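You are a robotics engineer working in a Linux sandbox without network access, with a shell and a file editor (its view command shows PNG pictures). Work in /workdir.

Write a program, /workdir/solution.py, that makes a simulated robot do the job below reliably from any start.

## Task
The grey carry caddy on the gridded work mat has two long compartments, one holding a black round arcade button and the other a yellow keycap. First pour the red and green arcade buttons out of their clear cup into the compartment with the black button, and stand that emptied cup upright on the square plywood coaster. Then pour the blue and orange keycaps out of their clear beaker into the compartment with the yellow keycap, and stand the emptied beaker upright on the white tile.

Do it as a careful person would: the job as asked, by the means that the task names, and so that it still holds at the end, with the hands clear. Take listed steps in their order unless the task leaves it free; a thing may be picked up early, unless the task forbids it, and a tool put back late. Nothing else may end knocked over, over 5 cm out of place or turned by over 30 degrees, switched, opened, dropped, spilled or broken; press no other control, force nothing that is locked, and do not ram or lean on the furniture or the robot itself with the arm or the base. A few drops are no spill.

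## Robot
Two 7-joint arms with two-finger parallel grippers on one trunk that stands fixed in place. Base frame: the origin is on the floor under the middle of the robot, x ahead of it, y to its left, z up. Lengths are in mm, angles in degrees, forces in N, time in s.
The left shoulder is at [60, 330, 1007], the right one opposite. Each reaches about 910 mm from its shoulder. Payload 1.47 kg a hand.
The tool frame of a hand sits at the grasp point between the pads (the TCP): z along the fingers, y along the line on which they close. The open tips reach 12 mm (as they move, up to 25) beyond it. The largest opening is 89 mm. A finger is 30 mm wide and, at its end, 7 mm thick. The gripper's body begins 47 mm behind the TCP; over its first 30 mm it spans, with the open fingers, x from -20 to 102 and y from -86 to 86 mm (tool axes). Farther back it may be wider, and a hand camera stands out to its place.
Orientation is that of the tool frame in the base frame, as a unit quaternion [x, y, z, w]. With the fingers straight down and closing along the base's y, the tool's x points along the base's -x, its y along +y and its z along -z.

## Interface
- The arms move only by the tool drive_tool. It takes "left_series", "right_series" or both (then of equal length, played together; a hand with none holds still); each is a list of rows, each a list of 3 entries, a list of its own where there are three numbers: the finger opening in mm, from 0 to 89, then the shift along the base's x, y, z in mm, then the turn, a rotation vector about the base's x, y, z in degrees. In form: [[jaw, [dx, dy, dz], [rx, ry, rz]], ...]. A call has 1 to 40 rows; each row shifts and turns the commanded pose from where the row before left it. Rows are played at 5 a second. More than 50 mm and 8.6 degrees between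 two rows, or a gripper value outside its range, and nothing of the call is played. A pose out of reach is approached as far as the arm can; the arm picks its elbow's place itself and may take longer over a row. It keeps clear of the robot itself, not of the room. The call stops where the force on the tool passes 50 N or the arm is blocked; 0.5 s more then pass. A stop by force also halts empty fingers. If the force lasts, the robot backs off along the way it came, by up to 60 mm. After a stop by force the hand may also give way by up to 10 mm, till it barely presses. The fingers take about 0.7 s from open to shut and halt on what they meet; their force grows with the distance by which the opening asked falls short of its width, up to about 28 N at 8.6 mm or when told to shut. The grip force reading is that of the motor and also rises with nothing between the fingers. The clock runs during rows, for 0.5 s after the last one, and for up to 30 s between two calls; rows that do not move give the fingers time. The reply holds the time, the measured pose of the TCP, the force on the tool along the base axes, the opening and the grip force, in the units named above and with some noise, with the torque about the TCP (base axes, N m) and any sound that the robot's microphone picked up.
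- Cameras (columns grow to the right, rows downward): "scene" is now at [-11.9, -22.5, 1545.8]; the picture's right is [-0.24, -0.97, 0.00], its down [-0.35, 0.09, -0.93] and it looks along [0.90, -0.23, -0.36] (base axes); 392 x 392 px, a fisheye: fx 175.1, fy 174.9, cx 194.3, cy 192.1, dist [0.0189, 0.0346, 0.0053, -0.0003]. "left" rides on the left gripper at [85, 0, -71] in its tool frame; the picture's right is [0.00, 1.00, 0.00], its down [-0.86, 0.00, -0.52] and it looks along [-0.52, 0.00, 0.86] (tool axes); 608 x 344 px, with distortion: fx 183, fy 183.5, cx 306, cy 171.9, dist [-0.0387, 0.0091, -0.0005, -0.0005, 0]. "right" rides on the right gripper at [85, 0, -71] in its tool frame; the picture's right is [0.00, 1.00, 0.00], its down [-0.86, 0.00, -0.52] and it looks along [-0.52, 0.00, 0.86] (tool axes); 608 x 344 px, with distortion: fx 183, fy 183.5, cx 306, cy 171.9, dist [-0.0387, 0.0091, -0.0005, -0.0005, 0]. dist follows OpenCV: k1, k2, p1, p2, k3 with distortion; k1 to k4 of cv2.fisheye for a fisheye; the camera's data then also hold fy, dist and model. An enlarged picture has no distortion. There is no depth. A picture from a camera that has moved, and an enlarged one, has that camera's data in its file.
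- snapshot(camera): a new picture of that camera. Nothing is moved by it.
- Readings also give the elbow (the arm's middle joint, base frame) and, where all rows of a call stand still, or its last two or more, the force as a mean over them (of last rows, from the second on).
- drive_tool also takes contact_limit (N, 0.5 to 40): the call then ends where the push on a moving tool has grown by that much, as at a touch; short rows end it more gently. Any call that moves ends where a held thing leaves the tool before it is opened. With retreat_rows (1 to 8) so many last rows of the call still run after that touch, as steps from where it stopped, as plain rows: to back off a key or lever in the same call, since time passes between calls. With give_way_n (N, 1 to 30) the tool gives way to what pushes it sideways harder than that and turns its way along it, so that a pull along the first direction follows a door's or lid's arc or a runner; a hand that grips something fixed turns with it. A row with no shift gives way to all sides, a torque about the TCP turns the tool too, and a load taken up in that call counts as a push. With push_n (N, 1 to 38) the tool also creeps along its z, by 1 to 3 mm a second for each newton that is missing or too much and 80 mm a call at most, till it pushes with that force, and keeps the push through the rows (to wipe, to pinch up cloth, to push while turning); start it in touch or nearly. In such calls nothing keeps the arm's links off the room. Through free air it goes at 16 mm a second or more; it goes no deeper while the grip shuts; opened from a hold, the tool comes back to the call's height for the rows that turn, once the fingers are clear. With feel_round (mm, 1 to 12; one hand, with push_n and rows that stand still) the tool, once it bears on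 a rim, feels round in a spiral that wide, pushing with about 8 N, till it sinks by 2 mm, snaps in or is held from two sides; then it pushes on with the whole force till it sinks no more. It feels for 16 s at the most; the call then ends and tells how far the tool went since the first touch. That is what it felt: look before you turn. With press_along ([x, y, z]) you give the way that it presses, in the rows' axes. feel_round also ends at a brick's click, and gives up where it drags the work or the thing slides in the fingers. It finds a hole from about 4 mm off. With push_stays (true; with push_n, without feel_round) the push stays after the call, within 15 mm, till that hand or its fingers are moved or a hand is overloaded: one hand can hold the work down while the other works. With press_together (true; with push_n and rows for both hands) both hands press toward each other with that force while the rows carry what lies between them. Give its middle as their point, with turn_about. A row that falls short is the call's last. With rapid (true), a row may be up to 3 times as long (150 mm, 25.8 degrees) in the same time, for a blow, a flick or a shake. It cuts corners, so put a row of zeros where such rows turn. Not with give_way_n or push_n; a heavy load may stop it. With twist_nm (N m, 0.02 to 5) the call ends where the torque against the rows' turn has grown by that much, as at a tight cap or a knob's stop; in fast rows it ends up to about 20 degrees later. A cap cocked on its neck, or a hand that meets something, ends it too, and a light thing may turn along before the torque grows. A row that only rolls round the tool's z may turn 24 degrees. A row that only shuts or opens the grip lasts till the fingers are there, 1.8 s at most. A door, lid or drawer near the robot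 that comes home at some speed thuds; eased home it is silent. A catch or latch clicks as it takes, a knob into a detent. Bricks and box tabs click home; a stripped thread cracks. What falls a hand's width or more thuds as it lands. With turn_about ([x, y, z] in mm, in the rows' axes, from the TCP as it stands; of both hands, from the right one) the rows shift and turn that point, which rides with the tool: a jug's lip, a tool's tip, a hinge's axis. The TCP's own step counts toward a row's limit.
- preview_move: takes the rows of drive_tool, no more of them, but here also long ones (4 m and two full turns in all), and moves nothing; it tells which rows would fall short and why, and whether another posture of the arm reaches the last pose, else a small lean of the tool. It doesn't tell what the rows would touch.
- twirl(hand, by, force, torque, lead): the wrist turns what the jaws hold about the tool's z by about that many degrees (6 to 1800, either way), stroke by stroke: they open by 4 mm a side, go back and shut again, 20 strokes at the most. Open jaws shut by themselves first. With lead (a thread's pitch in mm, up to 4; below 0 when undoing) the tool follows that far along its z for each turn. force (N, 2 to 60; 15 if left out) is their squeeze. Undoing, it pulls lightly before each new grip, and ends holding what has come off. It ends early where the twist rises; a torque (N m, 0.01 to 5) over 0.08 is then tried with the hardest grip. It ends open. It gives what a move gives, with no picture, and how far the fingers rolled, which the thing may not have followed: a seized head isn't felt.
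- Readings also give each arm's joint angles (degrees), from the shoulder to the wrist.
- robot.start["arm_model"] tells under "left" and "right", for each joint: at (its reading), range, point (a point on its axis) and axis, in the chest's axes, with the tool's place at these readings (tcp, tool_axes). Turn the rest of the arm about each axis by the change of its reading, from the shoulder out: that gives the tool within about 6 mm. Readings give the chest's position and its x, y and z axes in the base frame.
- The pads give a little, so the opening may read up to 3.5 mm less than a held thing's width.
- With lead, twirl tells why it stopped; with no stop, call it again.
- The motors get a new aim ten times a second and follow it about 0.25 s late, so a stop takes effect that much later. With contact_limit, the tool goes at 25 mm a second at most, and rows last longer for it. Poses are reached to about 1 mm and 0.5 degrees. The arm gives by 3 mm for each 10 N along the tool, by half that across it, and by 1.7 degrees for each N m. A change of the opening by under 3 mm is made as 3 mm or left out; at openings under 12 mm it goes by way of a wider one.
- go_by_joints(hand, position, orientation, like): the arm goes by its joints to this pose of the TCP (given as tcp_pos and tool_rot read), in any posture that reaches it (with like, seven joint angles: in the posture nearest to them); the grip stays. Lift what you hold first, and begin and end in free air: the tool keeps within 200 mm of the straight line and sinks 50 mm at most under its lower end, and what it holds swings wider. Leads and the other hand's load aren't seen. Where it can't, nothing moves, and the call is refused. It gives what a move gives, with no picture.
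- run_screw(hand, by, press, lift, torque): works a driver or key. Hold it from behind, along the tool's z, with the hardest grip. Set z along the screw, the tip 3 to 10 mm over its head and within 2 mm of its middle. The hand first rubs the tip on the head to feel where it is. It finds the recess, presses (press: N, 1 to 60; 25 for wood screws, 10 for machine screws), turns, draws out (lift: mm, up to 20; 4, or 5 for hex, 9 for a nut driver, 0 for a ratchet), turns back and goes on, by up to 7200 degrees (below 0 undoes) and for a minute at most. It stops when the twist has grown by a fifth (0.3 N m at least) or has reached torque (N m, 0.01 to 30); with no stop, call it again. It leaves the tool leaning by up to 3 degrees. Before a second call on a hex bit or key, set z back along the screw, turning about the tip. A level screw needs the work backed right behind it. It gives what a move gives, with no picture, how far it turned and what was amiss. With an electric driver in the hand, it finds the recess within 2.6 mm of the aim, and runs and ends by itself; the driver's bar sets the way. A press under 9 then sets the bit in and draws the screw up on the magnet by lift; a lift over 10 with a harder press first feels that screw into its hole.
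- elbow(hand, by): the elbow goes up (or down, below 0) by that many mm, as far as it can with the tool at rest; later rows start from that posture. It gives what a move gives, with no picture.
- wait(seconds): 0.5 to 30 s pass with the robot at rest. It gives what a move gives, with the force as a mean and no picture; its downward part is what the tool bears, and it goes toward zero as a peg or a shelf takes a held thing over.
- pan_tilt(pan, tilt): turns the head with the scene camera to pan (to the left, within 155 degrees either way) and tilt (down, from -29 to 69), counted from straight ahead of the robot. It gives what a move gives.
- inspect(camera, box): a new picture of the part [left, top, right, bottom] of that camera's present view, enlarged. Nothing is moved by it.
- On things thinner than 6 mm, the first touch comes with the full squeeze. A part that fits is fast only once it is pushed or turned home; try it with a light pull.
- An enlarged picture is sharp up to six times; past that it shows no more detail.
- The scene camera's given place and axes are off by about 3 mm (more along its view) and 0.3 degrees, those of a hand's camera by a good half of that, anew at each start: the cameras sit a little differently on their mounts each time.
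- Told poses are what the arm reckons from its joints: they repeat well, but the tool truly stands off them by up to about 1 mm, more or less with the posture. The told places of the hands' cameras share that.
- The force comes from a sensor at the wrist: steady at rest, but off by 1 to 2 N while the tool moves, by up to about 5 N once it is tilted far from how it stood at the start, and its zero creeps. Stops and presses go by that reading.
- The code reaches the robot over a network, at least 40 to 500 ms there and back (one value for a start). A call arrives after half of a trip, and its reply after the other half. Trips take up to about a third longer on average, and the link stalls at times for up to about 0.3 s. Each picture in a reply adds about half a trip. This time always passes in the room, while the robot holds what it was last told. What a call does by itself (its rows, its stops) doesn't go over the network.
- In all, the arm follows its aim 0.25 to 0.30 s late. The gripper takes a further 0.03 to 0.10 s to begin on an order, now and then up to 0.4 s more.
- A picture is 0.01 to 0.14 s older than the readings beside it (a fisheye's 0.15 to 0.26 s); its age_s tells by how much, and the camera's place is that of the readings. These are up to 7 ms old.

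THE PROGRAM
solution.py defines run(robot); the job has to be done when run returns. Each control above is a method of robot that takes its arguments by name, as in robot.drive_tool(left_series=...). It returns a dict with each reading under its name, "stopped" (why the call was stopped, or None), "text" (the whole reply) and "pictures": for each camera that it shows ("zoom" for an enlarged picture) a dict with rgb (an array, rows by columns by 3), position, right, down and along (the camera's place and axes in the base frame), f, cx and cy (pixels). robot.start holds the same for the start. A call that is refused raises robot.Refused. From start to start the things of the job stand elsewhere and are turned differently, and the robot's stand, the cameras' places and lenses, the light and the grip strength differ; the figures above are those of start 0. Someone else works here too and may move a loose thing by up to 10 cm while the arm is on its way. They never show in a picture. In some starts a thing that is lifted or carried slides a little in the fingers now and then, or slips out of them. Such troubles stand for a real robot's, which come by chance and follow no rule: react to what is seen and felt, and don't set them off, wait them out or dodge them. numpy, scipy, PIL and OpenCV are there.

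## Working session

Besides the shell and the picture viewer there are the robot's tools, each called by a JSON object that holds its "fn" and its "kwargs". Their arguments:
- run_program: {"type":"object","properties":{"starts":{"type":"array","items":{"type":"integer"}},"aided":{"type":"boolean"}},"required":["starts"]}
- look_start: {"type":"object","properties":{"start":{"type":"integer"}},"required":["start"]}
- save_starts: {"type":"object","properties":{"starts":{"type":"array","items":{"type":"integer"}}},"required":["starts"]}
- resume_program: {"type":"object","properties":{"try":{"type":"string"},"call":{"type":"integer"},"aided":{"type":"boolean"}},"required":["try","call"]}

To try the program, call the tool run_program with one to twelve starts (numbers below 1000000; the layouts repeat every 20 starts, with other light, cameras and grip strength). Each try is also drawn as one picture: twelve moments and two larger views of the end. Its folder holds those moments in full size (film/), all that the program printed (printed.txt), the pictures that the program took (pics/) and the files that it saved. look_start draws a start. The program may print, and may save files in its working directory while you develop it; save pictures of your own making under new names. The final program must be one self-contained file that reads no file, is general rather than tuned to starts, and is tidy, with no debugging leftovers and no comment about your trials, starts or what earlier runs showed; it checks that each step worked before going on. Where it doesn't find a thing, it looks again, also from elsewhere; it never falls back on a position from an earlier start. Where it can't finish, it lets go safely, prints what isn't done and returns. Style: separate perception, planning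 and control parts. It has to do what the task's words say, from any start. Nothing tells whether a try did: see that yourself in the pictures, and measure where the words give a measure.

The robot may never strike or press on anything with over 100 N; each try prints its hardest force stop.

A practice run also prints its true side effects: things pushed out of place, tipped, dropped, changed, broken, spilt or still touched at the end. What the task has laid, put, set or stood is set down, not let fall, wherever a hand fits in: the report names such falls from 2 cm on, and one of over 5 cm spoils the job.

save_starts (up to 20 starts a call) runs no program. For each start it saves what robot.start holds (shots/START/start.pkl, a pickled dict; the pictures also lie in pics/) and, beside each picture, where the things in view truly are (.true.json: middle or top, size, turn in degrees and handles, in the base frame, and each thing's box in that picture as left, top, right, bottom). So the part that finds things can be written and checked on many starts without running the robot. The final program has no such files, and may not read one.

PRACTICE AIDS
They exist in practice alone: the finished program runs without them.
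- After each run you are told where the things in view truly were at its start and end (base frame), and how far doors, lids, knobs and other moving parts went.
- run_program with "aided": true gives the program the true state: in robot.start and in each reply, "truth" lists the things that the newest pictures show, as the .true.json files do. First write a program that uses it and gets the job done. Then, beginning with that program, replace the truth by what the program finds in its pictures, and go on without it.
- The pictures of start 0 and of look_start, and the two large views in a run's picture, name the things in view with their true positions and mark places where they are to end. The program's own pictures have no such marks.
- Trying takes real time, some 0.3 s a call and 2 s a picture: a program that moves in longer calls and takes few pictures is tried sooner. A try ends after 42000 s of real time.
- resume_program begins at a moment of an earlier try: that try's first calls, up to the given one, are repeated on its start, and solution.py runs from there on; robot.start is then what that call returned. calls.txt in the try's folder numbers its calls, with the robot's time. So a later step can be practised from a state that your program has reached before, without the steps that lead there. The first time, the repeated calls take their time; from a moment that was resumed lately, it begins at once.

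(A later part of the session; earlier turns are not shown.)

```bash
cd /workdir && cat src/b_see.py
```

```text
# ======================================================================================
# Perception
# ======================================================================================

REACH_LOW, REACH_HIGH = np.array([300.0, -800.0]), np.array([1100.0, 800.0])
FINGER_ROW, PALM_ROW = 0.57, 0.86   # shares of a hand camera's picture above the fingers and above the palm


def lattice(*ranges):
    return np.stack(np.meshgrid(*ranges, indexing="ij"), axis=-1).reshape(-1, len(ranges))


def span(reach, step):
    return np.arange(-reach, reach + step / 2, step)


def ramp(values, start, width):
    return np.clip((values - start) / width, 0.0, 1.0)


def blurred(image, sigma):
    return cv2.GaussianBlur(image, (0, 0), sigma)


def slopes(image):
    """An image's derivatives along its columns and along its rows."""
    return cv2.Sobel(image, cv2.CV_32F, 1, 0, scale=0.125), cv2.Sobel(image, cv2.CV_32F, 0, 1, scale=0.125)


def white_balanced(rgb):
    """The picture with its greyish parts made grey."""
    low, high = rgb.min(axis=2), rgb.max(axis=2)
    greyish = rgb[(low > 0.8 * high) & (low > 60.0) & (high < 245.0)]
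    if len(greyish) < 500:
        return rgb
    return rgb / np.median(greyish / greyish.mean(axis=1, keepdims=True), axis=0)


class View:
    """A picture together with the camera that took it."""

    def __init__(self, picture, on_hand=False):
        self.rgb = white_balanced(np.asarray(picture["rgb"], np.float32))
        self.eye = np.array(picture["position"], float)
        self.axes = np.column_stack([picture["right"], picture["down"], picture["along"]])
        self.focal = np.array([picture["f"], picture.get("fy", picture["f"])])
        self.middle = np.array([picture["cx"], picture["cy"]])
        self.distortion = picture.get("dist", [0.0] * 5)
        rows = np.linspace(0.0, 1.0, len(self.rgb))[:, None] * np.full(self.rgb.shape[1], on_hand)
        self.free, self.off_palm = (rows < FINGER_ROW).astype(np.float32), (rows < PALM_ROW).astype(np.float32)
        self.shade = np.log(self.rgb.mean(axis=2) + 12.0)

    def project(self, points):
        """Pixels (column, row) of points; those out of sight land far outside the picture."""
        own = (points - self.eye) @ self.axes
        depth = np.maximum(own[..., 2], 1e-3)
        x, y = own[..., 0] / depth, own[..., 1] / depth
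        square = np.minimum(x * x + y * y, 6.0)
        k1, k2, p1, p2, k3 = self.distortion
        gain = 1.0 + square * (k1 + square * (k2 + square * k3))
        bent = np.stack([x * gain + 2 * p1 * x * y + p2 * (square + 2 * x * x),
                         y * gain + 2 * p2 * x * y + p1 * (square + 2 * y * y)], axis=-1)
        return np.where(square[..., None] < 6.0, bent * self.focal + self.middle, -1000.0).astype(np.float32)

    def box(self, points):
        """The part of the picture that holds the points."""
        pixels, size = self.project(points), self.rgb.shape[1::-1]
        return np.clip([pixels.min(axis=0), pixels.max(axis=0)], 0, size).astype(int).ravel().tolist()


def sampled(image, pixels):
    """An image's values at a table of pixels, zero outside it."""
    return cv2.remap(image, pixels, None, cv2.INTER_LINEAR, borderMode=cv2.BORDER_CONSTANT)


class Grid:
    """Level points at even spacing: x grows with the row and y with the column."""

    def __init__(self, z, step, near=None, reach=0.0):
        low, high = (REACH_LOW, REACH_HIGH) if near is None else (near[:2] - reach, near[:2] + reach)
        x, y = np.meshgrid(*(np.arange(low[k], high[k] + step / 2, step) for k in (0, 1)), indexing="ij")
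        self.step, self.points = step, np.stack([x, y, np.full_like(x, z)], axis=-1)

    def seen_from_above(self, view, image):
        """An image of the view, redrawn on the grid, and where it is valid."""
        pixels = view.project(self.points)
        valid = cv2.erode((sampled(view.free, pixels) > 0.999).astype(np.float32), np.ones((5, 5), np.uint8))
        return cv2.remap(image, pixels, None, cv2.INTER_LINEAR, borderMode=cv2.BORDER_REPLICATE), valid

    def along_outline(self, image, offsets, weights=1.0):
        """For each grid point, the weighted mean of the image at the given level offsets from it."""
        half = int(np.abs(offsets).max() / self.step) + 1
        kernel = np.zeros((2 * half + 1, 2 * half + 1), np.float32)
        np.add.at(kernel, tuple(np.rint(offsets[:, :2] / self.step).astype(int).T + half), weights / len(offsets))
        return cv2.filter2D(image, -1, kernel, borderType=cv2.BORDER_CONSTANT)

    def best(self, scores):
        """The place and the value of the highest score."""
        return self.points[np.unravel_index(scores.argmax(), scores.shape)], float(scores.max())


# ---- the bench


def fine_pattern(grid, view):
    shade, valid = grid.seen_from_above(view, blurred(view.shade, grid.step / 5.0))
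    detail = blurred(shade, 0.8) - blurred(shade, 2.5)
    return valid * detail / np.sqrt(blurred(detail * detail, 5.0) + 4e-4)


def find_table(pairs):
    """The height of the bench: the level on which the two views of each pair show the same pattern."""
    def agreement(z, step):
        grid = Grid(z, step)
        return sum((fine_pattern(grid, first) * fine_pattern(grid, second)).mean() for first, second in pairs)

    rough = max(np.arange(600.0, 1000.0, 8.0), key=lambda z: agreement(z, 5.0))
    return float(max(rough + span(8.0, 1.0), key=lambda z: agreement(z, 2.5)))


# ---- the caddy


def rim_outline():
    """Points of the caddy's rim in its own axes, and the outward direction at each."""
    angle = np.linspace(0.0, 2 * np.pi, 32, endpoint=False) + np.pi / 32
    corner_out = np.column_stack([np.cos(angle), np.sin(angle)])
    straight = np.array([Caddy.HALF_LENGTH, Caddy.HALF_WIDTH]) - Caddy.CORNER
    points, outward = [np.sign(corner_out) * straight + Caddy.CORNER * corner_out], [corner_out]
    for out in np.array([[1.0, 0.0], [-1.0, 0.0], [0.0, 1.0], [0.0, -1.0]]):
        way = np.abs(out[::-1])
        along = np.arange(-straight @ way, straight @ way, 5.0)
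        points.append(out * (straight + Caddy.CORNER) + along[:, None] * way)
        outward.append(np.tile(out, (len(along), 1)))
    return np.vstack(points), np.vstack(outward)


def turned(points, yaw):
    return points @ turn_matrix(yaw * UP)[:2, :2].T


def bright_lines(grid, view):
    """Narrow bright lines on the grid, as the cosine and sine of twice the direction across them."""
    shade, valid = grid.seen_from_above(view, view.shade)
    along_y, along_x = slopes(blurred(shade, 3.5 / grid.step))
    (xy, xx), yy = slopes(along_x), slopes(along_y)[0]
    lines = np.stack([yy - xx, -2 * xy]) * (4.0 / grid.step) ** 2
    return valid * (xx + yy < 0) * lines / (np.linalg.norm(lines, axis=0) + 0.03)


def match_rim(views, grid, yaws):
    lines = [blurred(part, 0.7) for part in np.mean([bright_lines(grid, view) for view in views], axis=0, dtype=np.float32)]
    points, outward = rim_outline()
    matches = []
    for yaw in yaws:
        offsets, (x, y) = turned(points, yaw), turned(outward, yaw).T
        scores = grid.along_outline(lines[0], offsets, x * x - y * y) + grid.along_outline(lines[1], offsets, 2 * x * y)
        matches.append(grid.best(scores) + (yaw,))
    return max(matches, key=lambda match: match[1])


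def find_caddy(views, table):
    """The caddy, found by the bright bead of its rim; None if it is not seen."""
    z = table + Caddy.RIM - 2.0
    centre, _, yaw = match_rim(views, Grid(z, 4.0), np.arange(-90.0, 90.0, 3.0))
    centre, score, yaw = match_rim(views, Grid(z, 2.0, centre, 240.0), yaw + np.arange(-2.0, 2.1, 0.5))
    DEBUG['score'] = score
    return Caddy((centre[0], centre[1], table), yaw) if score > 0.15 else None


# ---- the pads


def pad_evidence(grid, view, pad):
    """On the grid: the direction in which it turns brighter, and how much it has the pad's colour."""
    rgb, valid = grid.seen_from_above(view, view.rgb)
    along_y, along_x = slopes(blurred(np.log(rgb[..., 0] + 12.0), 0.8))
    rise = np.stack([along_x, along_y])
    warmth = (rgb[..., 0] - rgb[..., 2]) / (rgb[..., 0] + 20.0)
    warm = ramp(warmth, 0.1, 0.1)
    colour = ramp(rgb[..., 0], 90.0, 40.0) * (warm if pad.colour == "wood" else 1.0 - warm)
    return valid * rise / (np.linalg.norm(rise, axis=0) + 0.08), valid * colour


def match_pad(view, pad, caddy, grid, yaws):
    """The best place, score and yaw. The clearest side is left out, so that a mere edge or corner counts little."""
    rise, colour = pad_evidence(grid, view, pad)
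    inside = cv2.blur(colour, (int(0.6 * pad.side / grid.step) | 1,) * 2)
    weight = (0.2 + 0.8 * inside) * (Caddy.beyond_rim(caddy.to_own(grid.points)) > 0.0)
    edge = pad.side * lattice((0.5,), span(0.46, 0.04))
    matches = []
    for yaw in yaws:
        sides = np.array([grid.along_outline(np.tensordot(-heading(out)[:2], rise, 1), turned(edge, out))
                          for out in yaw + np.arange(0.0, 360.0, 90.0)])
        edges = (sides.sum(axis=0) - sides.max(axis=0)) / 3
        matches.append(grid.best(edges * weight) + (yaw,))
    return max(matches, key=lambda match: match[1])


def find_pad(views, pad, caddy, near=None):
    """The middle of a pad's top, found as a bright square of its size and colour; None if it is not seen."""
    z, found = caddy.centre[2] + pad.thickness, []
    for view in views:
        centre, _, yaw = match_pad(view, pad, caddy, Grid(z, 4.0, near, 200.0), np.arange(0.0, 90.0, 5.0))
        found.append(match_pad(view, pad, caddy, Grid(z, 1.5, centre, pad.side), yaw + span(4.0, 1.0)))
    centre, score, _ = max(found, key=lambda match: match[1])
    DEBUG['score'] = [round(f[1], 2) for f in found]
    expected = near is not None and level_gap(centre, near) < 25.0
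    return centre if score > (0.2 if expected else 0.45) else None


# ---- the loose pieces

Colour = namedtuple("Colour", "hue spread saturation")
COLOURS = {"red": Colour(358.0, 16.0, 0.11), "green": Colour(128.0, 38.0, 0.09), "blue": Colour(230.0, 18.0, 0.27),
           "orange": Colour(16.0, 11.0, 0.36), "yellow": Colour(48.0, 12.0, 0.3)}


def colour_share(view, colour):
    """For each pixel, from 0 to 1: how clearly it has the colour."""
    hue, saturation, value = cv2.split(cv2.cvtColor(blurred(view.rgb, 0.7), cv2.COLOR_RGB2HSV))
    nearness = 1.0 - np.abs((hue - colour.hue + 180.0) % 360.0 - 180.0) / colour.spread
    return ramp(nearness, -0.2, 0.4) * ramp(saturation, colour.saturation, 0.1) * ramp(value, 35.0, 25.0)


def contents_evidence(view, vessel, grid):
    """For each of the vessel's pieces and each place of its foot, from 0 to 1: how clearly the piece shows in it."""
    size = int(2 * (vessel.foot - 6.0) / grid.step) | 1
    disc = cv2.getStructuringElement(cv2.MORPH_ELLIPSE, (size, size))
    pixels = view.project(grid.points + vessel.piece_height * UP)
    evidence = []
    for colour in vessel.contents:
        share = sampled(colour_share(view, COLOURS[colour]) * view.free, pixels)
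        spots = blurred(share, 4.0 / grid.step) - 1.5 * blurred(share, 22.0 / grid.step)
        evidence.append(cv2.dilate(np.clip(spots / 0.3, 0.0, 1.0), disc).ravel())
    return evidence


# ---- the vessels


def edge_field(view, sigma):
    """Edge strength from 0 to 1, as the cosine and sine of twice the direction across the edge."""
    across, down = slopes(blurred(np.log(view.rgb + 30.0), 0.6))
    xx, yy, xy = (blurred(product.mean(axis=2), sigma) for product in (across * across, down * down, across * down))
    energy = xx + yy + 1e-9
    strength = np.sqrt(energy) / (np.sqrt(energy) + 0.025)
    return np.stack([xx - yy, 2 * xy], axis=-1) * (view.off_palm * strength / energy)[..., None]


def vessel_outline(vessel, feet, axes, eye):
    """Points and directions of the lines that a vessel shows to an eye: its flanks, rim and foot."""
    feet, axes = np.broadcast_arrays(feet[:, None], axes[:, None])
    eye_height = np.sum((eye - feet) * axes, axis=-1, keepdims=True)
    sideways = eye - feet - eye_height * axes
    front = unit(sideways)
    beside = np.cross(axes, front)
    flare = (vessel.rim - vessel.foot) / vessel.height
    cos = np.clip((vessel.foot + flare * eye_height) / np.linalg.norm(sideways, axis=-1, keepdims=True), -1.0, 1.0)
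    heights = np.linspace(0.06, 0.94, 14)[:, None] * vessel.height
    lines = []
    for side in (-1.0, 1.0):
        out = cos * front + side * np.sqrt(1.0 - cos * cos) * beside
        lines.append((feet + heights * axes + (vessel.foot + flare * heights) * out, axes + flare * out))
    for height, radius, angle in ((vessel.height, vessel.rim, np.linspace(-np.pi, np.pi, 28, endpoint=False)),
                                  (0.5, vessel.foot, np.linspace(-1.1, 1.1, 16)),
                                  (3.0, vessel.foot - 2.0, np.pi + np.linspace(-1.1, 1.1, 10))):
        cos, sin = np.cos(angle)[:, None], np.sin(angle)[:, None]
        lines.append((feet + height * axes + radius * (cos * front + sin * beside), cos * beside - sin * front))
    lines = [np.broadcast_arrays(*line) for line in lines]
    return tuple(np.concatenate(part, axis=1) for part in zip(*lines))


def outline_scores(view, field, vessel, feet, axes=UP[None]):
    """For each pose of the vessel: how well the picture's edges follow its outline."""
    points, directions = vessel_outline(vessel, feet, axes, view.eye)
    pixels = view.project(points)
    x, y = np.moveaxis(view.project(points + 0.5 * directions) - pixels, -1, 0)
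    edges = sampled(field, pixels)
    return (((y * y - x * x) * edges[..., 0] - 2 * x * y * edges[..., 1]) / (x * x + y * y + 1e-9)).mean(axis=1)


def fit_standing(views, vessel, feet, preference=0.0):
    """The foot, at or near one of the given ones, whose outline fits the views best, and its score in each."""
    def scores(sigma):
        return np.array([outline_scores(view, edge_field(view, sigma), vessel, feet) for view in views])

    feet = feet[np.argmax(scores(1.5).mean(axis=0) + preference)] + lattice(span(8.0, 1.0), span(8.0, 1.0), span(4.0, 2.0))
    fine = scores(0.8)
    best = fine.mean(axis=0).argmax()
    return feet[best], fine[:, best]


def find_filled(views, vessel, table, near=None):
    """The middle of a standing vessel's foot, by the pieces in it and its outline; None if it is not seen."""
    grid = Grid(table, 3.0, near, 150.0)
    feet = grid.points.reshape(-1, 3)
    pieces = np.array([contents_evidence(view, vessel, grid) for view in views])
    together = np.sqrt((pieces.mean(axis=0) + 0.02).prod(axis=0))
    likely = np.argsort(-together)[:600]
    foot, outline = fit_standing(views, vessel, feet[likely], 0.5 * together[likely])
    shown = pieces[..., np.linalg.norm(feet - foot, axis=1) < 12.0].max(axis=(0, 2)) > 0.4
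    DEBUG['score'] = (round(float(pieces[..., np.linalg.norm(feet - foot, axis=1) < 12.0].max(axis=(0, 2)).min()), 2), round(float(outline.max()), 2))
    seen = (shown.all() and outline.max() > 0.2) or (shown.any() and near is not None and outline.max() > 0.33)
    return np.append(foot[:2], table) if seen else None


def find_standing(views, vessel, near, reach):
    """The middle of a standing vessel's foot, by its outline alone; None if it is not seen within the reach."""
    foot, outline = fit_standing(views, vessel, Grid(near[2], 3.0, near, reach).points.reshape(-1, 3))
    DEBUG['score'] = (1.0, round(float(outline.mean()), 2)); DEBUG['each'] = outline.round(2)
    return foot if outline.mean() > 0.32 else None


def find_hold(view, vessel, hand, hold):
    """The pose of the held vessel in the tool frame, which changes as it slides and swivels in the fingers."""
    usual = usual_hold(vessel)
    grip = usual.p + (vessel.height - GRIP_DEPTH) * usual.R[:, 2]
    change = np.zeros(4)
    for sigma, reaches, steps in ((1.5, (27.0, 2.0, 27.0, 20.0), (3.0, 2.0, 3.0, 2.5)),
                                  (0.8, (3.0, 1.0, 3.0, 3.0), (1.0, 1.0, 1.0, 1.0))):
        changes = change + lattice(*map(span, reaches, steps))
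        turns = turn_matrix(changes[:, 3:] * (0.0, 1.0, 0.0))
        feet, axes = grip + changes[:, :3] + turns @ (usual.p - grip), turns @ usual.R[:, 2]
        scores = outline_scores(view, edge_field(view, sigma), vessel, hand.p + feet @ hand.R.T, axes @ hand.R.T)
        best = np.argmax(scores - 0.002 * np.linalg.norm(feet - hold.p, axis=1) - 0.2 * np.linalg.norm(axes - hold.R[:, 2], axis=1))
        change = changes[best]
    DEBUG['score'] = round(float(scores[best]), 2); DEBUG['change'] = change
    return Pose(feet[best], turns[best] @ usual.R)


def holds_pieces(view, vessel, load):
    """Whether a piece lies on the bottom of the upright vessel in the hand."""
    wall = vessel_rings(vessel, 24, (0.0, (vessel.piece_height + 8.0) / vessel.height)) * (0.85, 0.85, 1.0)
    pixels = view.project(load.p + wall @ load.R.T)
    bottom = cv2.fillConvexPoly(np.zeros_like(view.free), cv2.convexHull(pixels).astype(np.int32), 1.0)
    shares = [np.average(colour_share(view, COLOURS[colour]), weights=bottom) for colour in vessel.contents]
    DEBUG['share'] = np.round(shares, 3)
    return max(shares) > 0.012


# ---- what lies in the caddy


def on_floor(view, image, caddy, side):
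    """An image of the view, redrawn on a compartment's floor with a pixel for each mm, where that is in sight."""
    own = lattice(span(162.0, 1.0), side * (58.0 + span(52.0, 1.0)), [Caddy.FLOOR + 8.0]).reshape(325, 105, 3)
    eye = caddy.to_own(view.eye)
    at_rim = own + (eye - own) * (Caddy.RIM - own[..., 2:]) / (eye[2] - own[..., 2:])
    in_sight = (Caddy.beyond_rim(at_rim) < -Caddy.BEAD) & (side * at_rim[..., 1] > Caddy.DIVIDER_HALF_WIDTH)
    return sampled(image, view.project(caddy.to_base(own))), in_sight


def piece_evidence(view, caddy, side, colour):
    """From 0 to 1: how clearly a piece of the colour lies in a compartment."""
    if colour == "black":
        shade, in_sight = on_floor(view, view.shade, caddy, side)
        around = cv2.morphologyEx(blurred(shade, 2.0), cv2.MORPH_CLOSE, np.ones((41, 41), np.uint8))
        share = ramp(around - shade, 0.3, 0.3)
    else:
        against_grey = COLOURS[colour]._replace(saturation=0.18)
        share, in_sight = on_floor(view, colour_share(view, against_grey), caddy, side)
    return float(blurred(share * in_sight, 5.0).max())


def find_black_side(views, caddy):
    """The side (1 or -1) with the black button, the yellow keycap being on the other; None if unclear."""
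    def evidence(side, colour):
        return max(piece_evidence(view, caddy, side, colour) for view in views)

    lead = sum(side * (evidence(side, "black") - evidence(side, "yellow")) for side in (1, -1))
    DEBUG['score'] = round(lead, 2)
    return int(np.sign(lead)) if abs(lead) > 0.6 else None
```

```bash
cd /workdir && cat src/c_plan.py
```

```text
# ======================================================================================
# Planning
# ======================================================================================

OPEN = 89.0
GRIP_SLANT = 45.0       # how far the fingers point below level when they hold an upright vessel
GRIP_DEPTH = 25.0       # how far below its rim they hold it
GRIP_REACH = 6.0        # how far beyond the TCP its axis passes
STAND_OFF = 105.0       # length of the straight way in to a grasp
LAST_GAP = 26.0         # height from which a vessel is lowered till it touches
CAMERA_PLACE = np.array([85.0, 0.0, -71.0])
SIGHT_ANGLE = 17.0      # from the fingers' direction to the middle of the camera's free view
HAND_OFFSETS = (30, 40, 20, 50, 60, 10, 75, 0, -15, 90, -30)
TILTS = (0, 30, 60, 80, 95, 110, 125, 140)
LEAST_GAP = 6.0


class Arm:
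    """Kinematics of one arm, for many postures at once. Joint angles are in radians."""

    def __init__(self, start, side):
        model = start["arm_model"][side]
        chest, origin = np.array(start["chest axes"]).T, np.array(start["chest position"])
        self.inward = 1.0 if side == "right" else -1.0
        self.rest = np.radians(model["at"])
        self.low, self.high = np.radians(model["range"]).T
        self.points = np.array(model["point"]) @ chest.T + origin
        self.axes = unit(np.array(model["axis"]) @ chest.T)
        self.tcp = chest @ model["tcp"] + origin
        self.tool = Rotation.from_matrix(chest @ np.array(model["tool_axes"]).T).as_matrix()

    def azimuth(self, point, offset=0.0):
        """The direction from the shoulder to a point, turned by `offset` toward the robot's middle."""
        way = np.asarray(point)[:2] - self.points[0, :2]
        return np.degrees(np.arctan2(way[1], way[0])) + self.inward * offset

    def forward(self, joints):
        turn, shift = np.tile(np.eye(3), (len(joints), 1, 1)), np.zeros((len(joints), 3))
        points, axes = [], []
        for point, axis, angle in zip(self.points, self.axes, (joints - self.rest).T):
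            points.append(turn @ point + shift)
            axes.append(turn @ axis)
            turn = turn @ Rotation.from_rotvec(angle[:, None] * axis).as_matrix()
            shift = points[-1] - turn @ point
        return turn @ self.tcp + shift, turn @ self.tool, np.stack(points, 1), np.stack(axes, 1)

    def toward(self, joints, places, turns, rounds=2):
        """Least joint motion toward the poses, as the robot's own controller makes it."""
        for _ in range(rounds):
            tcp, tool, points, axes = self.forward(joints)
            twist = Rotation.from_matrix(turns @ tool.transpose(0, 2, 1)).as_rotvec()
            error = np.hstack([(places - tcp) / 300.0, twist])
            columns = np.concatenate([np.cross(axes, tcp[:, None] - points) / 300.0, axes], axis=2)
            normal = columns.transpose(0, 2, 1) @ columns + 1e-4 * np.eye(6)
            step = (columns @ np.linalg.solve(normal, error[..., None]))[..., 0]
            joints = joints + step * (0.4 / np.maximum(np.abs(step).max(axis=1, keepdims=True), 0.4))
        return joints, np.linalg.norm(error[:, :3], axis=1) * 300.0, points

    def easy_posture(self, pose):
        """Joint angles in degrees for a pose, with the elbow up and the wrist free to roll for pouring."""
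        seed = np.radians([[-10.0, 0.0, 5.0, 100.0, 20.0, 70.0, 130.0]])
        return np.degrees(self.toward(seed, pose.p[None], pose.R[None], rounds=30)[0][0])


def hand_balls(opening):
    """Balls (x, y, z, radius) that cover the hand, in the tool frame."""
    half = opening / 2
    balls = [(89, 0, -82, 22), (55, 0, -105, 18)] + [(0, 0, z, 45) for z in (-180, -220, -260)]
    for side in (-1, 1):
        balls += [(x, side * (half + 5), z, 8) for x in (-8, 8) for z in (12, -5, -22)]
        balls += [(0, side * (half + 12), -40, 20), (0, side * (half + 24), -68, 20)]
        balls += [(0, side * 18, z, 38) for z in (-80, -110, -140)]
    return np.array(balls, float)


def usual_hold(vessel):
    """The pose of a gripped vessel's foot in the tool frame."""
    upright = slanted_hand(0.0).T
    return Pose(GRIP_REACH * UP - (vessel.height - GRIP_DEPTH) * upright[:, 2], upright)


def load_balls(vessel, hold):
    """Balls that cover the hand and the vessel in it."""
    wall = hold.p + vessel_rings(vessel) @ hold.R.T
    return np.vstack([hand_balls(vessel.width), np.column_stack([wall, np.ones(len(wall))])])


def slanted_hand(azimuth, slant=GRIP_SLANT):
    """Fingers along the azimuth and slanting down, closing level, with the camera on the low side."""
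    ahead, slant = heading(azimuth), np.radians(slant)
    z = np.cos(slant) * ahead - np.sin(slant) * UP
    x = -np.sin(slant) * ahead - np.cos(slant) * UP
    return np.column_stack([x, np.cross(z, x), z])


def azimuth_of(pose):
    return np.degrees(np.arctan2(pose.R[1, 2], pose.R[0, 2]))


def viewing_pose(eye, target, azimuth):
    """The hand's pose that puts its camera at `eye` with `target` clear of the fingers."""
    sight = unit(target - eye)
    ahead = unit(heading(azimuth) - (heading(azimuth) @ sight) * sight)
    cos, sin = np.cos(np.radians(SIGHT_ANGLE)), np.sin(np.radians(SIGHT_ANGLE))
    x, z = -cos * ahead - sin * sight, cos * sight - sin * ahead
    turn = np.column_stack([x, np.cross(z, x), z])
    return Pose(eye - turn @ CAMERA_PLACE, turn)


def lookout_pose(arm, ahead=0.0, inward=0.0):
    """Where a hand waits (high, out to its own side, with a view of the bench), or a place near that."""
    place = arm.points[0] + (440.0 + ahead, (inward - 50.0) * arm.inward, 195.0)
    return Pose(place, slanted_hand(25.0 * arm.inward, 80.0))


def pose_holding(hold, foot, azimuth):
    """The hand's pose in which the held vessel stands upright with its foot at `foot`."""
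    turn = slanted_hand(azimuth)
    axis = turn @ hold.R[:, 2]
    turn = turn_matrix(np.degrees(np.cross(axis, UP))) @ turn
    return Pose(foot - turn @ hold.p, turn)


def backed_off(pose, distance):
    return shifted(pose, -distance * pose.R[:, 2])


class Scene:
    """What is known of the bench: the obstacles, and the places of the things of the job."""

    def __init__(self):
        self.table = None
        self.caddy = None
        self.vessels = {}
        self.pads = {}
        self.compartments = {}

    def clearance(self, balls, ignore=None):
        """The least gap between balls (last but one axis) and the caddy or the standing vessels."""
        centres = balls[..., :3]
        gap = self.caddy.distance(centres)
        for vessel, foot in self.vessels.items():
            if vessel != ignore:
                beside = np.linalg.norm(centres[..., :2] - foot[:2], axis=-1) - vessel.rim
                above = centres[..., 2] - foot[2] - vessel.height
                gap = np.minimum(gap, np.hypot(np.maximum(beside, 0.0), np.maximum(above, 0.0)))
        return (gap - balls[..., 3]).min(axis=-1)


def placed_balls(balls, places, turns):
    centres = places[..., None, :] + np.einsum("...ij,kj->...ki", turns, balls[:, :3])
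    return np.concatenate([centres, np.broadcast_to(balls[:, 3:], centres.shape[:-1] + (1,))], axis=-1)


def fine_steps(paths, step=20.0, turn_step=6.0):
    """Paths with equally many poses, cut into small steps: arrays of places and of turns."""
    places = np.array([[pose.p for pose in path] for path in paths])
    turns = np.array([[pose.R for pose in path] for path in paths])
    fine_places, fine_turns = [], []
    for k in range(places.shape[1] - 1):
        shift = places[:, k + 1] - places[:, k]
        twist = Rotation.from_matrix(turns[:, k + 1] @ turns[:, k].transpose(0, 2, 1)).as_rotvec(degrees=True)
        size = max(np.linalg.norm(shift, axis=1).max() / step, np.linalg.norm(twist, axis=1).max() / turn_step)
        for share in np.linspace(0.0, 1.0, int(size) + 2)[1:]:
            fine_places.append(places[:, k] + share * shift)
            fine_turns.append(turn_matrix(share * twist) @ turns[:, k])
    return np.stack(fine_places, 1), np.stack(fine_turns, 1)


class Planner:
    """Rehearses paths for one hand from its present pose, and ranks them."""

    def __init__(self, arm, scene, pose, joints, balls):
        self.arm, self.scene, self.pose, self.balls = arm, scene, pose, balls
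        self.joints = np.radians(joints)

    def rank(self, paths, costs=0.0, ignore=None):
        """The paths that keep clear of things, the easiest for the arm first."""
        places, turns = fine_steps([[self.pose] + path for path in paths])
        gaps = self.scene.clearance(placed_balls(self.balls, places, turns), ignore)
        gap_now = self.scene.clearance(placed_balls(self.balls, *self.pose), ignore)
        joints, track, miss = np.tile(self.joints, (len(paths), 1)), [], 0.0
        for k in range(places.shape[1]):
            joints, error, points = self.arm.toward(joints, places[:, k], turns[:, k])
            forearm = points[:, 4, None] + np.linspace(0.0, 0.6, 4)[:, None] * (points[:, 3] - points[:, 4])[:, None]
            forearm = np.concatenate([forearm, np.full(forearm.shape[:2] + (1,), 55.0)], axis=-1)
            gaps[:, k] = np.minimum(gaps[:, k], self.scene.clearance(forearm))
            track.append(joints)
            miss = np.maximum(miss, error)
        track = np.stack(track, 1)
        room = np.degrees(np.minimum(track - self.arm.low, self.arm.high - track)).min(axis=1)
        moves = np.degrees(np.abs(np.diff(track, axis=1)))
        gap = gaps.min(axis=1)
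        costs = (costs + 0.004 * moves.sum(axis=(1, 2)) + 0.05 * moves.max(axis=(1, 2), initial=0.0)
                 + 0.04 * (np.maximum(20.0 - room, 0.0) ** 2).sum(axis=1) + np.maximum(miss - 6.0, 0.0)
                 + 0.02 * np.maximum(24.0 - gap, 0.0) ** 2)
        return [paths[k] for k in np.argsort(costs) if gap[k] >= min(LEAST_GAP, gap_now - 1.0)]

    def routes(self, goals, costs, tails=None, ignore=None, descents=(1.0,)):
        """Ranked paths to any of the goals, each followed by its tail.

        They go straight, or over the top and down at one of the given shares of the way, rather early than late.
        """
        paths, totals = [], []
        for goal, cost, tail in zip(goals, costs, tails or itertools.repeat([])):
            paths.append([between(self.pose, goal, share) for share in (0.25, 0.5, 0.75)] + [goal] + tail)
            totals.append(cost + 3.0 * np.mean(descents))
            for rise, share in itertools.product((150.0, 230.0, 310.0), descents):
                z, edge = max(self.scene.table + rise, self.pose.p[2], goal.p[2]), between(self.pose, goal, share)
                paths.append([at_height(self.pose, z), at_height(edge, z), at_height(edge, goal.p[2]), goal] + tail)
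                totals.append(cost + 3.0 * share + 0.3 + rise / 400.0)
        return self.rank(paths, np.array(totals), ignore)

    def to_view(self, eyes, target, offsets):
        """Paths to a pose whose camera looks at the target from one of the given places."""
        choices = list(itertools.product(eyes, offsets))
        goals = [viewing_pose(eye, target, self.arm.azimuth(target, offset)) for eye, offset in choices]
        return self.routes(goals, 0.05 * np.arange(len(goals)))

    def to_close_view(self, target, elevation, offset):
        """Paths to a pose that looks down at a point from close by, from about the given direction."""
        steep = np.radians(elevation)
        aheads = [heading(self.arm.azimuth(target, offset + more)) for more in (0.0, -15.0, 15.0)]
        eyes = [target + 270.0 * (np.sin(steep) * UP - np.cos(steep) * ahead) for ahead in aheads]
        return self.to_view(eyes, target, offset + np.array([0.0, -15.0, 15.0, -30.0, 30.0]))

    def to_compartment_view(self, side, along):
        """Paths to a pose that sees a compartment's floor from over the given place along it."""
        caddy = self.scene.caddy
        eyes = [caddy.to_base((along, side * 70.0, height)) for height in (400.0, 360.0)]
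        return self.to_view(eyes, caddy.to_base((-20.0, side * 62.0, Caddy.FLOOR)), (180, 165, 195, 150, 210))

    def to_grasp(self, vessel):
        """Paths that end with the stand-off pose and the grasp."""
        foot, hold = self.scene.vessels[vessel], usual_hold(vessel)
        grasps = [pose_holding(hold, foot, self.arm.azimuth(foot, offset)) for offset in HAND_OFFSETS]
        return self.routes([backed_off(grasp, STAND_OFF) for grasp in grasps], 0.15 * np.arange(len(grasps)),
                           [[grasp] for grasp in grasps], ignore=vessel)

    def to_set_down(self, hold, spot):
        """Paths that keep the vessel low where they can, and end with a pose just over the spot and one on it."""
        stands = [pose_holding(hold, spot, self.arm.azimuth(spot, offset)) for offset in HAND_OFFSETS]
        released = np.array([min(self.scene.clearance(placed_balls(hand_balls(OPEN), *backed_off(stand, way)))
                                 for way in (0.0, 35.0, 70.0)) for stand in stands])
        costs = 0.15 * np.arange(len(stands)) + 0.02 * np.maximum(24.0 - released, 0.0) ** 2
        return self.routes([shifted(stand, LAST_GAP * UP) for stand in stands], costs, [[stand] for stand in stands],
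                           descents=(0.3, 0.45, 0.6, 0.8, 1.0))

    def pour_poses(self, vessel, hold, side, tilts, along, swing, grip_side, last_spin):
        """Poses that tip the vessel over a compartment, its mouth toward the robot, as low as is safe.

        `along` is the lip's place along the compartment, `swing` turns the mouth toward the
        outer wall, and the hand rolls round the vessel's axis so that it stays above it.
        """
        caddy = self.scene.caddy
        mouth = -heading(caddy.yaw - side * swing)
        beside = np.cross(mouth, UP) * grip_side
        lip = caddy.to_base((along, side * (70.0 + 0.25 * swing), Caddy.RIM))
        spins = np.interp(tilts, (0, 60, 95, 125), (135, 90, 40 + last_spin / 2, last_spin))
        lifts = np.arange(-5.0, 220.0, 5.0)
        poses, heights = [], []
        for tilt, spin in zip(np.radians(tilts), np.radians(spins)):
            axis = np.sin(tilt) * mouth + np.cos(tilt) * UP
            top = np.sin(tilt) * UP - np.cos(tilt) * mouth
            to_hand = np.cos(spin) * top + np.sin(spin) * beside
            turn = np.column_stack([-to_hand, np.cross(axis, -to_hand), axis]) @ hold.R.T
            place = lip + vessel.rim * top - vessel.height * axis - turn @ hold.p
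            gaps = self.scene.clearance(placed_balls(self.balls, place + lifts[:, None] * UP, turn))
            foot_low = (vessel.height * axis[2] - (vessel.rim - vessel.foot) * top[2]) - lifts
            too_near = np.flatnonzero((gaps < 16.0) | (foot_low > -25.0 * axis[2]))
            lift = lifts[min(too_near[-1] + 1, len(lifts) - 1)] if len(too_near) else lifts[0]
            poses.append(Pose(place + lift * UP, turn))
            heights.append(lift)
        return poses, heights

    def to_pour(self, vessel, hold, side, last_tilt):
        """Paths that rise, go over the compartment on the given side and end with one pose for each tilt."""
        paths, costs, tilts = [], [], [tilt for tilt in TILTS if tilt <= last_tilt]
        for choice in itertools.product((-70.0, -35.0, 0.0), (0.0, 10.0, 20.0, 30.0),
                                        {side, -self.arm.inward}, (20.0, 35.0, 50.0)):
            poses, heights = self.pour_poses(vessel, hold, side, tilts, *choice)
            z = max(poses[0].p[2], self.pose.p[2])
            cost = 0.05 * np.mean(heights[3:]) + 0.03 * choice[1] + 0.004 * abs(choice[0] + 35.0)
            for share in (0.0, 0.3):
                paths.append([at_height(between(self.pose, poses[0], share), z), at_height(poses[0], z)] + poses)
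                costs.append(cost - share)
        return self.rank(paths, np.array(costs))
```

```bash
cd /workdir && cat src/d_control.py
```

```text
# ======================================================================================
# Control
# ======================================================================================

ATTEMPTS = 5
SQUEEZE = 16.0          # how far under a vessel's width the fingers are told to close
LEAST_DEPTH = 6.0       # a vessel held nearer to its rim than this is put down and gripped anew
TOUCH = 3.0             # the push, in N, that counts as a touch
HEAD_BOX = [96, 96, 296, 296]
CLOSE_LOOKS = ((55.0, 15.0), (80.0, 15.0), (50.0, -35.0), (50.0, 65.0))   # elevation, and turn toward the middle
LOOK_PLACES = (-120.0, -10.0)   # places along a compartment from which a hand looks into it
Vantage = namedtuple("Vantage", "pan tilt ahead inward")
VANTAGES = (Vantage(0.0, 45.0, 0.0, 0.0), Vantage(20.0, 40.0, 0.0, 180.0),
            Vantage(-20.0, 40.0, 120.0, -60.0), Vantage(0.0, 58.0, -60.0, -150.0))


class Trouble(Exception):
    """A step did not go as it should."""


class Lost(Trouble):
    """A thing was not seen from anywhere."""


class Link:
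    """The robot, together with its latest readings."""

    def __init__(self, robot):
        self.robot, self.readings = robot, dict(robot.start)

    def call(self, control, **arguments):
        try:
            reply = getattr(self.robot, control)(**arguments)
        except self.robot.Refused as refusal:
            raise Trouble(f"{control} was refused: {refusal}") from refusal
        self.readings.update(reply)
        return reply

    def view(self, camera):
        return View(self.call("snapshot", camera=camera)["pictures"][camera], camera != "scene")

    def enlarged(self, camera, box):
        return View(self.call("inspect", camera=camera, box=box)["pictures"]["zoom"])


class Hand:
    """One arm with its gripper and camera."""

    def __init__(self, link, side):
        self.link, self.side, self.arm = link, side, Arm(link.robot.start, side)
        self.jaw, self.vessel, self.hold = OPEN, None, None

    def reading(self, name):
        return self.link.readings[f"{self.side}_{name}"]

    @property
    def pose(self):
        return Pose(np.array(self.reading("tcp_pos")), Rotation.from_quat(self.reading("tool_rot")).as_matrix())

    @property
    def load(self):
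        """The pose of the held vessel's foot."""
        return Pose(self.pose.p + self.pose.R @ self.hold.p, self.pose.R @ self.hold.R)

    @property
    def loose(self):
        """Whether the vessel has slid so far that the fingers hold it only by its rim."""
        return self.vessel.height + self.hold.p @ self.hold.R[:, 2] < LEAST_DEPTH

    @property
    def parked(self):
        return np.linalg.norm(self.pose.p - lookout_pose(self.arm).p) < 20.0

    def planner(self, scene):
        balls = load_balls(self.vessel, self.hold) if self.vessel else hand_balls(OPEN)
        return Planner(self.arm, scene, self.pose, self.reading("joint angles"), balls)

    def rows(self, path, step, turn_step):
        rows = []
        for first, second in itertools.pairwise([self.pose] + path):
            shift, twist = second.p - first.p, turn_between(first.R, second.R)
            count = int(max(np.linalg.norm(shift) / step, np.linalg.norm(twist) / turn_step)) + 1
            rows += [[self.jaw, (shift / count).tolist(), (twist / count).tolist()]] * count
        return rows

    def move(self, path, step=30.0, turn_step=6.0, **options):
        """Drive through the poses with the load kept in hand; returns why it stopped early, if it did."""
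        rows, stopped = self.rows(path, step, turn_step), None
        while rows and not stopped:
            stopped = self.link.call("drive_tool", **{f"{self.side}_series": rows[:40]}, **options)["stopped"]
            rows = rows[40:]
            if self.vessel and not self.grips(self.vessel):
                name, self.vessel = self.vessel.name, None
                raise Trouble(f"the {name} is no longer between the fingers")
        return stopped

    def follow(self, path, **options):
        """Drive through the poses, and make sure that the last is reached."""
        stopped = self.move(path, **options)
        if stopped:
            raise Trouble(f"the {self.side} hand was stopped ({stopped})")
        if np.linalg.norm(self.pose.p - path[-1].p) > 12.0:
            raise Trouble(f"the {self.side} hand fell short of its aim")

    def feel_way(self, path):
        """Drive slowly through the poses, where nothing ought to be touched."""
        self.follow(path, step=8.0, contact_limit=TOUCH + 2.0)

    def reachable(self, paths):
        """The first of the ranked paths that the robot itself finds in reach."""
        for path in paths[:8]:
            rows = self.rows(path, 250.0, 60.0)
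            if "every row is in reach" in self.link.call("preview_move", **{f"{self.side}_series": rows})["text"]:
                return path
        raise Trouble(f"there is no free way for the {self.side} hand")

    def go_by_joints(self, pose):
        self.link.call("go_by_joints", hand=self.side, position=pose.p.tolist(),
                       orientation=Rotation.from_matrix(pose.R).as_quat().tolist(),
                       like=self.arm.easy_posture(pose).tolist())

    def set_jaw(self, opening):
        self.jaw = opening
        self.link.call("drive_tool", **{f"{self.side}_series": [[opening, [0.0] * 3, [0.0] * 3]] * 3})

    def grips(self, vessel):
        return -12.0 < self.reading("opening") - vessel.width < 5.0 and self.reading("opening") > self.jaw + 3.0

    def grip(self, vessel):
        self.set_jaw(vessel.width - SQUEEZE)
        if not self.grips(vessel):
            raise Trouble(f"the fingers did not close on the {vessel.name}")
        self.vessel, self.hold = vessel, usual_hold(vessel)

    def let_go(self):
        """Open the fingers and draw them back the way they point."""
        self.vessel = None
        self.set_jaw(OPEN)
        if self.reading("opening") < OPEN - 4.0:
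            self.set_jaw(OPEN)
        self.move([backed_off(self.pose, STAND_OFF)], step=15.0)

    def view(self):
        return self.link.view(self.side)

    def view_with_load(self):
        """A picture, from which the vessel's seat in the fingers is measured anew."""
        view = self.view()
        self.hold = find_hold(view, self.vessel, self.pose, self.hold)
        return view

    def check_hold(self):
        self.view_with_load()
        if self.loose:
            raise Trouble(f"the {self.vessel.name} has slid too far in the fingers")


class Job:
    """The steps of the job, each with its check."""

    def __init__(self, robot):
        self.link, self.scene = Link(robot), Scene()
        self.hands = [Hand(self.link, side) for side in ("left", "right")]
        self.poured, self.stood, self.origins = set(), set(), {}

    # ---- looking round

    def overview(self, vantage):
        """Pictures of the bench from the head and from each parked hand."""
        self.link.call("pan_tilt", pan=vantage.pan, tilt=vantage.tilt)
        views = [self.link.enlarged("scene", HEAD_BOX)]
        for hand in (hand for hand in self.hands if hand.parked):
            if vantage.ahead or vantage.inward:
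                hand.move([lookout_pose(hand.arm, vantage.ahead, vantage.inward)])
            views.append(hand.view())
            if not hand.parked:
                hand.move([lookout_pose(hand.arm)])
        return views

    def search(self, name, finder, first=()):
        """What the finder finds, in the first sets of views or else from one vantage after another."""
        for views in itertools.chain(first, map(self.overview, VANTAGES)):
            found = finder(views)
            if found is not None:
                return found
        raise Lost(f"the {name} was not found")

    def locate_caddy(self, first=()):
        self.scene.caddy = self.search("caddy", lambda views: find_caddy(views, self.scene.table), first)

    def locate_pad(self, pad, first=()):
        self.scene.pads[pad] = self.search(pad.name, lambda views: find_pad(views, pad, self.scene.caddy), first)

    def locate_filled(self, vessel, first=()):
        table = self.scene.table
        self.scene.vessels[vessel] = self.search(vessel.name, lambda views: find_filled(views, vessel, table), first)

    def locate_compartments(self, views):
        """Tell the compartments apart, by the head's view or else by looking into each with a hand."""
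        caddy = self.scene.caddy
        black = find_black_side(views, caddy)
        if black is None:
            black = find_black_side([self.look_into(side, LOOK_PLACES[0]) for side in (1, -1)], caddy)
        if black is None:
            raise Trouble("the black button and the yellow keycap were not found in the caddy")
        self.scene.compartments = {"black": black, "yellow": -black}

    def look_into(self, side, along):
        """An enlarged picture of a compartment's floor."""
        caddy = self.scene.caddy
        hand = self.hand_for(caddy.to_base((0.0, side * Caddy.HALF_WIDTH, 0.0)))
        hand.follow(hand.reachable(hand.planner(self.scene).to_compartment_view(side, along)))
        corners = caddy.to_base(lattice((-170.0, 170.0), (0.0, side * 120.0), (0.0, 30.0)))
        view = self.link.enlarged(hand.side, hand.view().box(corners))
        self.park(hand)
        return view

    def close_views(self, hand, point):
        """Views of what stands at a point, from close by, from one direction after another, each taken only when it is asked for."""
        for elevation, offset in CLOSE_LOOKS:
            try:
                path = hand.reachable(hand.planner(self.scene).to_close_view(point + 35.0 * UP, elevation, offset))
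            except Trouble:
                continue
            hand.follow(path)
            yield hand.view()

    def survey(self):
        """Measure the bench's height and find all things of the job."""
        pairs = []
        for hand in self.hands:
            hand.go_by_joints(lookout_pose(hand.arm, inward=180.0))
            inner = hand.view()
            hand.follow([lookout_pose(hand.arm)])
            pairs.append((inner, hand.view()))
        self.scene.table = find_table(pairs)
        self.link.call("pan_tilt", pan=VANTAGES[0].pan, tilt=VANTAGES[0].tilt)
        views = [self.link.enlarged("scene", HEAD_BOX), *pairs[0], *pairs[1]]
        self.locate_caddy([views])
        for task in TASKS:
            self.locate_filled(task.vessel, [views])
            self.locate_pad(task.pad, [views])
        self.locate_compartments(views[:1])

    def hand_for(self, point):
        return self.hands[0 if point[1] > self.scene.caddy.centre[1] else 1]

    def park(self, hand):
        """Take an empty hand up and away, to its lookout."""
        if not hand.parked:
            lookout = lookout_pose(hand.arm)
            hand.move([at_height(hand.pose, max(hand.pose.p[2], lookout.p[2] - 60.0))])
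            hand.go_by_joints(lookout)

    # ---- picking up

    def approach(self, hand, vessel):
        """Bring the open fingers round the vessel, looking on the way; False if it was not where expected."""
        aim = self.scene.vessels[vessel]
        path = hand.reachable(hand.planner(self.scene).to_grasp(vessel))
        hand.follow(path[:-1])
        grasp = path[-1]
        for way, tolerance in ((STAND_OFF, 25.0), (55.0, 9.0), (0.0, 9.0)):
            if way < STAND_OFF:
                hand.feel_way([backed_off(grasp, way)])
            foot = find_filled([hand.view()], vessel, self.scene.table, aim)
            if foot is None:
                raise Trouble(f"the {vessel.name} is not where it was")
            self.scene.vessels[vessel] = foot
            if level_gap(foot, aim) > tolerance:
                hand.follow([backed_off(grasp, STAND_OFF)], step=15.0)
                return False
            grasp, aim = shifted(grasp, foot - aim), foot
        return True

    def approach_again(self, hand, task):
        """Bring the open fingers round a vessel that has left them, after a look at it from all sides."""
        scene, vessel = self.scene, task.vessel
        for place in (scene.vessels[vessel], self.origins[vessel], scene.pads[task.pad]):
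            foot = find_standing(list(self.close_views(hand, place)), vessel, place, 140.0)
            if foot is not None:
                scene.vessels[vessel] = foot
                self.park(hand)
                path = hand.reachable(hand.planner(scene).to_grasp(vessel))
                hand.follow(path[:-1])
                hand.feel_way(path[-1:])
                return
        raise Lost(f"the {vessel.name} is not seen standing upright anywhere")

    def pick_up(self, hand, task):
        vessel = task.vessel
        if vessel in self.origins:
            self.approach_again(hand, task)
        elif not any(self.approach(hand, vessel) for _ in range(ATTEMPTS)):
            raise Trouble(f"the {vessel.name} could not be reached")
        hand.grip(vessel)
        self.origins[vessel] = self.scene.vessels.pop(vessel)
        hand.follow([shifted(hand.pose, 40.0 * UP)], step=10.0)
        hand.check_hold()

    # ---- pouring

    def carry(self, hand, leg):
        """Follow a part of a path; False if the caddy or the vessel's seat turn out to have changed."""
        caddy, hold = self.scene.caddy, hand.hold
        hand.follow(leg)
        hand.check_hold()
        self.locate_caddy()
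        corners = lattice((-Caddy.HALF_LENGTH, Caddy.HALF_LENGTH), (0.0,), (0.0,))
        return max(np.abs(caddy.to_base(corners) - self.scene.caddy.to_base(corners)).max(),
                   np.linalg.norm(hand.hold.p - hold.p)) < 8.0

    def bring_over(self, hand, task, tilt):
        """Carry the vessel over its compartment; returns the poses that tip it, the present one first."""
        side = self.scene.compartments[task.marker]
        for _ in range(ATTEMPTS):
            path = hand.reachable(hand.planner(self.scene).to_pour(task.vessel, hand.hold, side, tilt))
            if self.carry(hand, path[:1]) and self.carry(hand, path[1:3]):
                return path[2:]
        raise Trouble(f"the {task.vessel.name} could not be brought over its compartment")

    def tip(self, hand, poses, shakes):
        """Tip the vessel through the poses, and back the same way from wherever it got."""
        try:
            hand.follow(poses[1:], turn_step=4.0)
            if shakes:
                hand.follow([shifted(poses[-1], -12.0 * hand.load.R[:, 2]), poses[-1]] * shakes)
            self.link.call("wait", seconds=1.0)
        finally:
            if hand.vessel:
                upright = hand.load.R[2, 2]
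                hand.follow([pose for pose in poses[:0:-1] if (pose.R @ hand.hold.R)[2, 2] > upright + 0.05] + poses[:1])

    def pour(self, hand, task):
        for tilt, shakes in ((125, 0), (140, 3), (125, 6)):
            self.tip(hand, self.bring_over(hand, task, tilt), shakes)
            if not holds_pieces(hand.view_with_load(), task.vessel, hand.load):
                self.poured.add(task)
                return
        raise Trouble(f"a piece stays in the {task.vessel.name}")

    def missing_pieces(self, task):
        """The colours of the poured pieces that looks into the compartment do not show."""
        side, missing = self.scene.compartments[task.marker], task.vessel.contents
        for along in LOOK_PLACES:
            if missing:
                view = self.look_into(side, along)
                missing = [colour for colour in missing if piece_evidence(view, self.scene.caddy, side, colour) < 0.1]
        return missing

    # ---- setting down

    def hover_over(self, hand, pad):
        """Bring the vessel just over the pad's middle; False if the pad was not where expected."""
        aim = self.scene.pads[pad]
        path = hand.reachable(hand.planner(self.scene).to_set_down(hand.hold, aim))
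        hand.follow(path[:-1])
        spot = find_pad([hand.view_with_load()], pad, self.scene.caddy, aim)
        if spot is None or level_gap(spot, aim) > 15.0:
            hand.follow([backed_off(hand.pose, 70.0)], step=15.0)
            self.locate_pad(pad, [[hand.view_with_load()]])
            return False
        self.scene.pads[pad] = spot
        hand.follow([pose_holding(hand.hold, spot + LAST_GAP * UP, azimuth_of(path[-1]))], step=15.0)
        return True

    def set_down(self, hand, spot):
        """Lower the vessel till it touches, and only then let go."""
        vessel, above = hand.vessel, hand.pose
        touched = hand.move([shifted(above, -(LAST_GAP + 15.0) * UP)], step=2.0, contact_limit=TOUCH)
        if not touched or hand.load.p[2] > spot[2] + 12.0:
            hand.follow([above], step=15.0)
            raise Trouble(f"the {vessel.name} did not touch down where it should")
        self.scene.vessels[vessel] = spot
        hand.let_go()

    def stand(self, hand, task):
        if not any(self.hover_over(hand, task.pad) for _ in range(ATTEMPTS)):
            raise Trouble(f"the {task.pad.name} could not be reached")
        self.set_down(hand, self.scene.pads[task.pad])
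        self.confirm_standing(hand, task, [hand.view()])

    def confirm_standing(self, hand, task, first=()):
        """Make sure that the vessel is seen upright and wholly on its pad."""
        scene, vessel, pad = self.scene, task.vessel, task.pad
        self.stood.discard(task)
        for view in itertools.chain(first, self.close_views(hand, scene.pads[pad])):
            spot = find_pad([view], pad, scene.caddy, scene.pads[pad])
            if spot is not None:
                scene.pads[pad] = spot
            foot = find_standing([view], vessel, scene.pads[pad], 30.0)
            if foot is not None and level_gap(foot, scene.pads[pad]) < pad.side / 2 - vessel.foot:
                scene.vessels[vessel] = foot
                self.stood.add(task)
                return
        raise Trouble(f"the {vessel.name} is not seen standing on the {pad.name}")

    # ---- the whole job

    def advance(self, hand, task):
        """Take the steps of a task that are still to be taken."""
        if task in self.stood:
            self.confirm_standing(hand, task)
        else:
            if not hand.vessel:
                self.pick_up(hand, task)
            if task not in self.poured:
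                self.pour(hand, task)
            self.stand(hand, task)
        self.park(hand)

    def recover(self, hand, task):
        """After a trouble: get the hand clear, and look again at what may have changed."""
        if hand.vessel and not hand.loose:
            hand.move([shifted(hand.pose, 30.0 * UP)], step=15.0)
        else:
            if not hand.vessel and task.vessel not in self.scene.vessels:
                self.scene.vessels[task.vessel] = np.append(hand.load.p[:2], self.scene.table)
            self.withdraw(hand)
        self.locate_caddy()
        if task.vessel not in self.origins:
            self.locate_filled(task.vessel)

    def do(self, task):
        """Do a task or, if it is done already, make sure that its vessel still stands."""
        hand = self.hand_for(self.scene.vessels[task.vessel])
        for attempt in range(1, ATTEMPTS + 1):
            try:
                if attempt > 1:
                    self.recover(hand, task)
                return self.advance(hand, task)
            except Trouble as trouble:
                if attempt == ATTEMPTS or isinstance(trouble, Lost):
                    raise
                print(f"Trying again, because {trouble}.")

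    def withdraw(self, hand):
        """Put back what the hand still holds, and take the hand away."""
        if hand.vessel:
            spot = self.origins[hand.vessel]
            hand.follow(hand.reachable(hand.planner(self.scene).to_set_down(hand.hold, spot))[:-1])
            self.set_down(hand, spot)
        elif not hand.parked:
            hand.let_go()
        self.park(hand)

    def report(self):
        for task in TASKS:
            if task not in self.poured:
                print(f"Not done: pouring the {task.vessel.name} into the compartment with the {task.marker} piece.")
            if task not in self.stood:
                print(f"Not done: standing the {task.vessel.name} on the {task.pad.name}.")


def run(robot):
    job = Job(robot)
    try:
        job.survey()
        for task in TASKS:
            job.do(task)
            for colour in job.missing_pieces(task):
                print(f"Not done: the {colour} piece is not seen in the compartment with the {task.marker} one.")
        for task in TASKS[:-1]:
            job.do(task)
    except Trouble as trouble:
        print(f"Giving up, because {trouble}.")
        for hand in job.hands:
            try:
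                job.withdraw(hand)
            except Trouble as further:
                print(f"The {hand.side} hand stays where it is, because {further}.")
    job.report()
```

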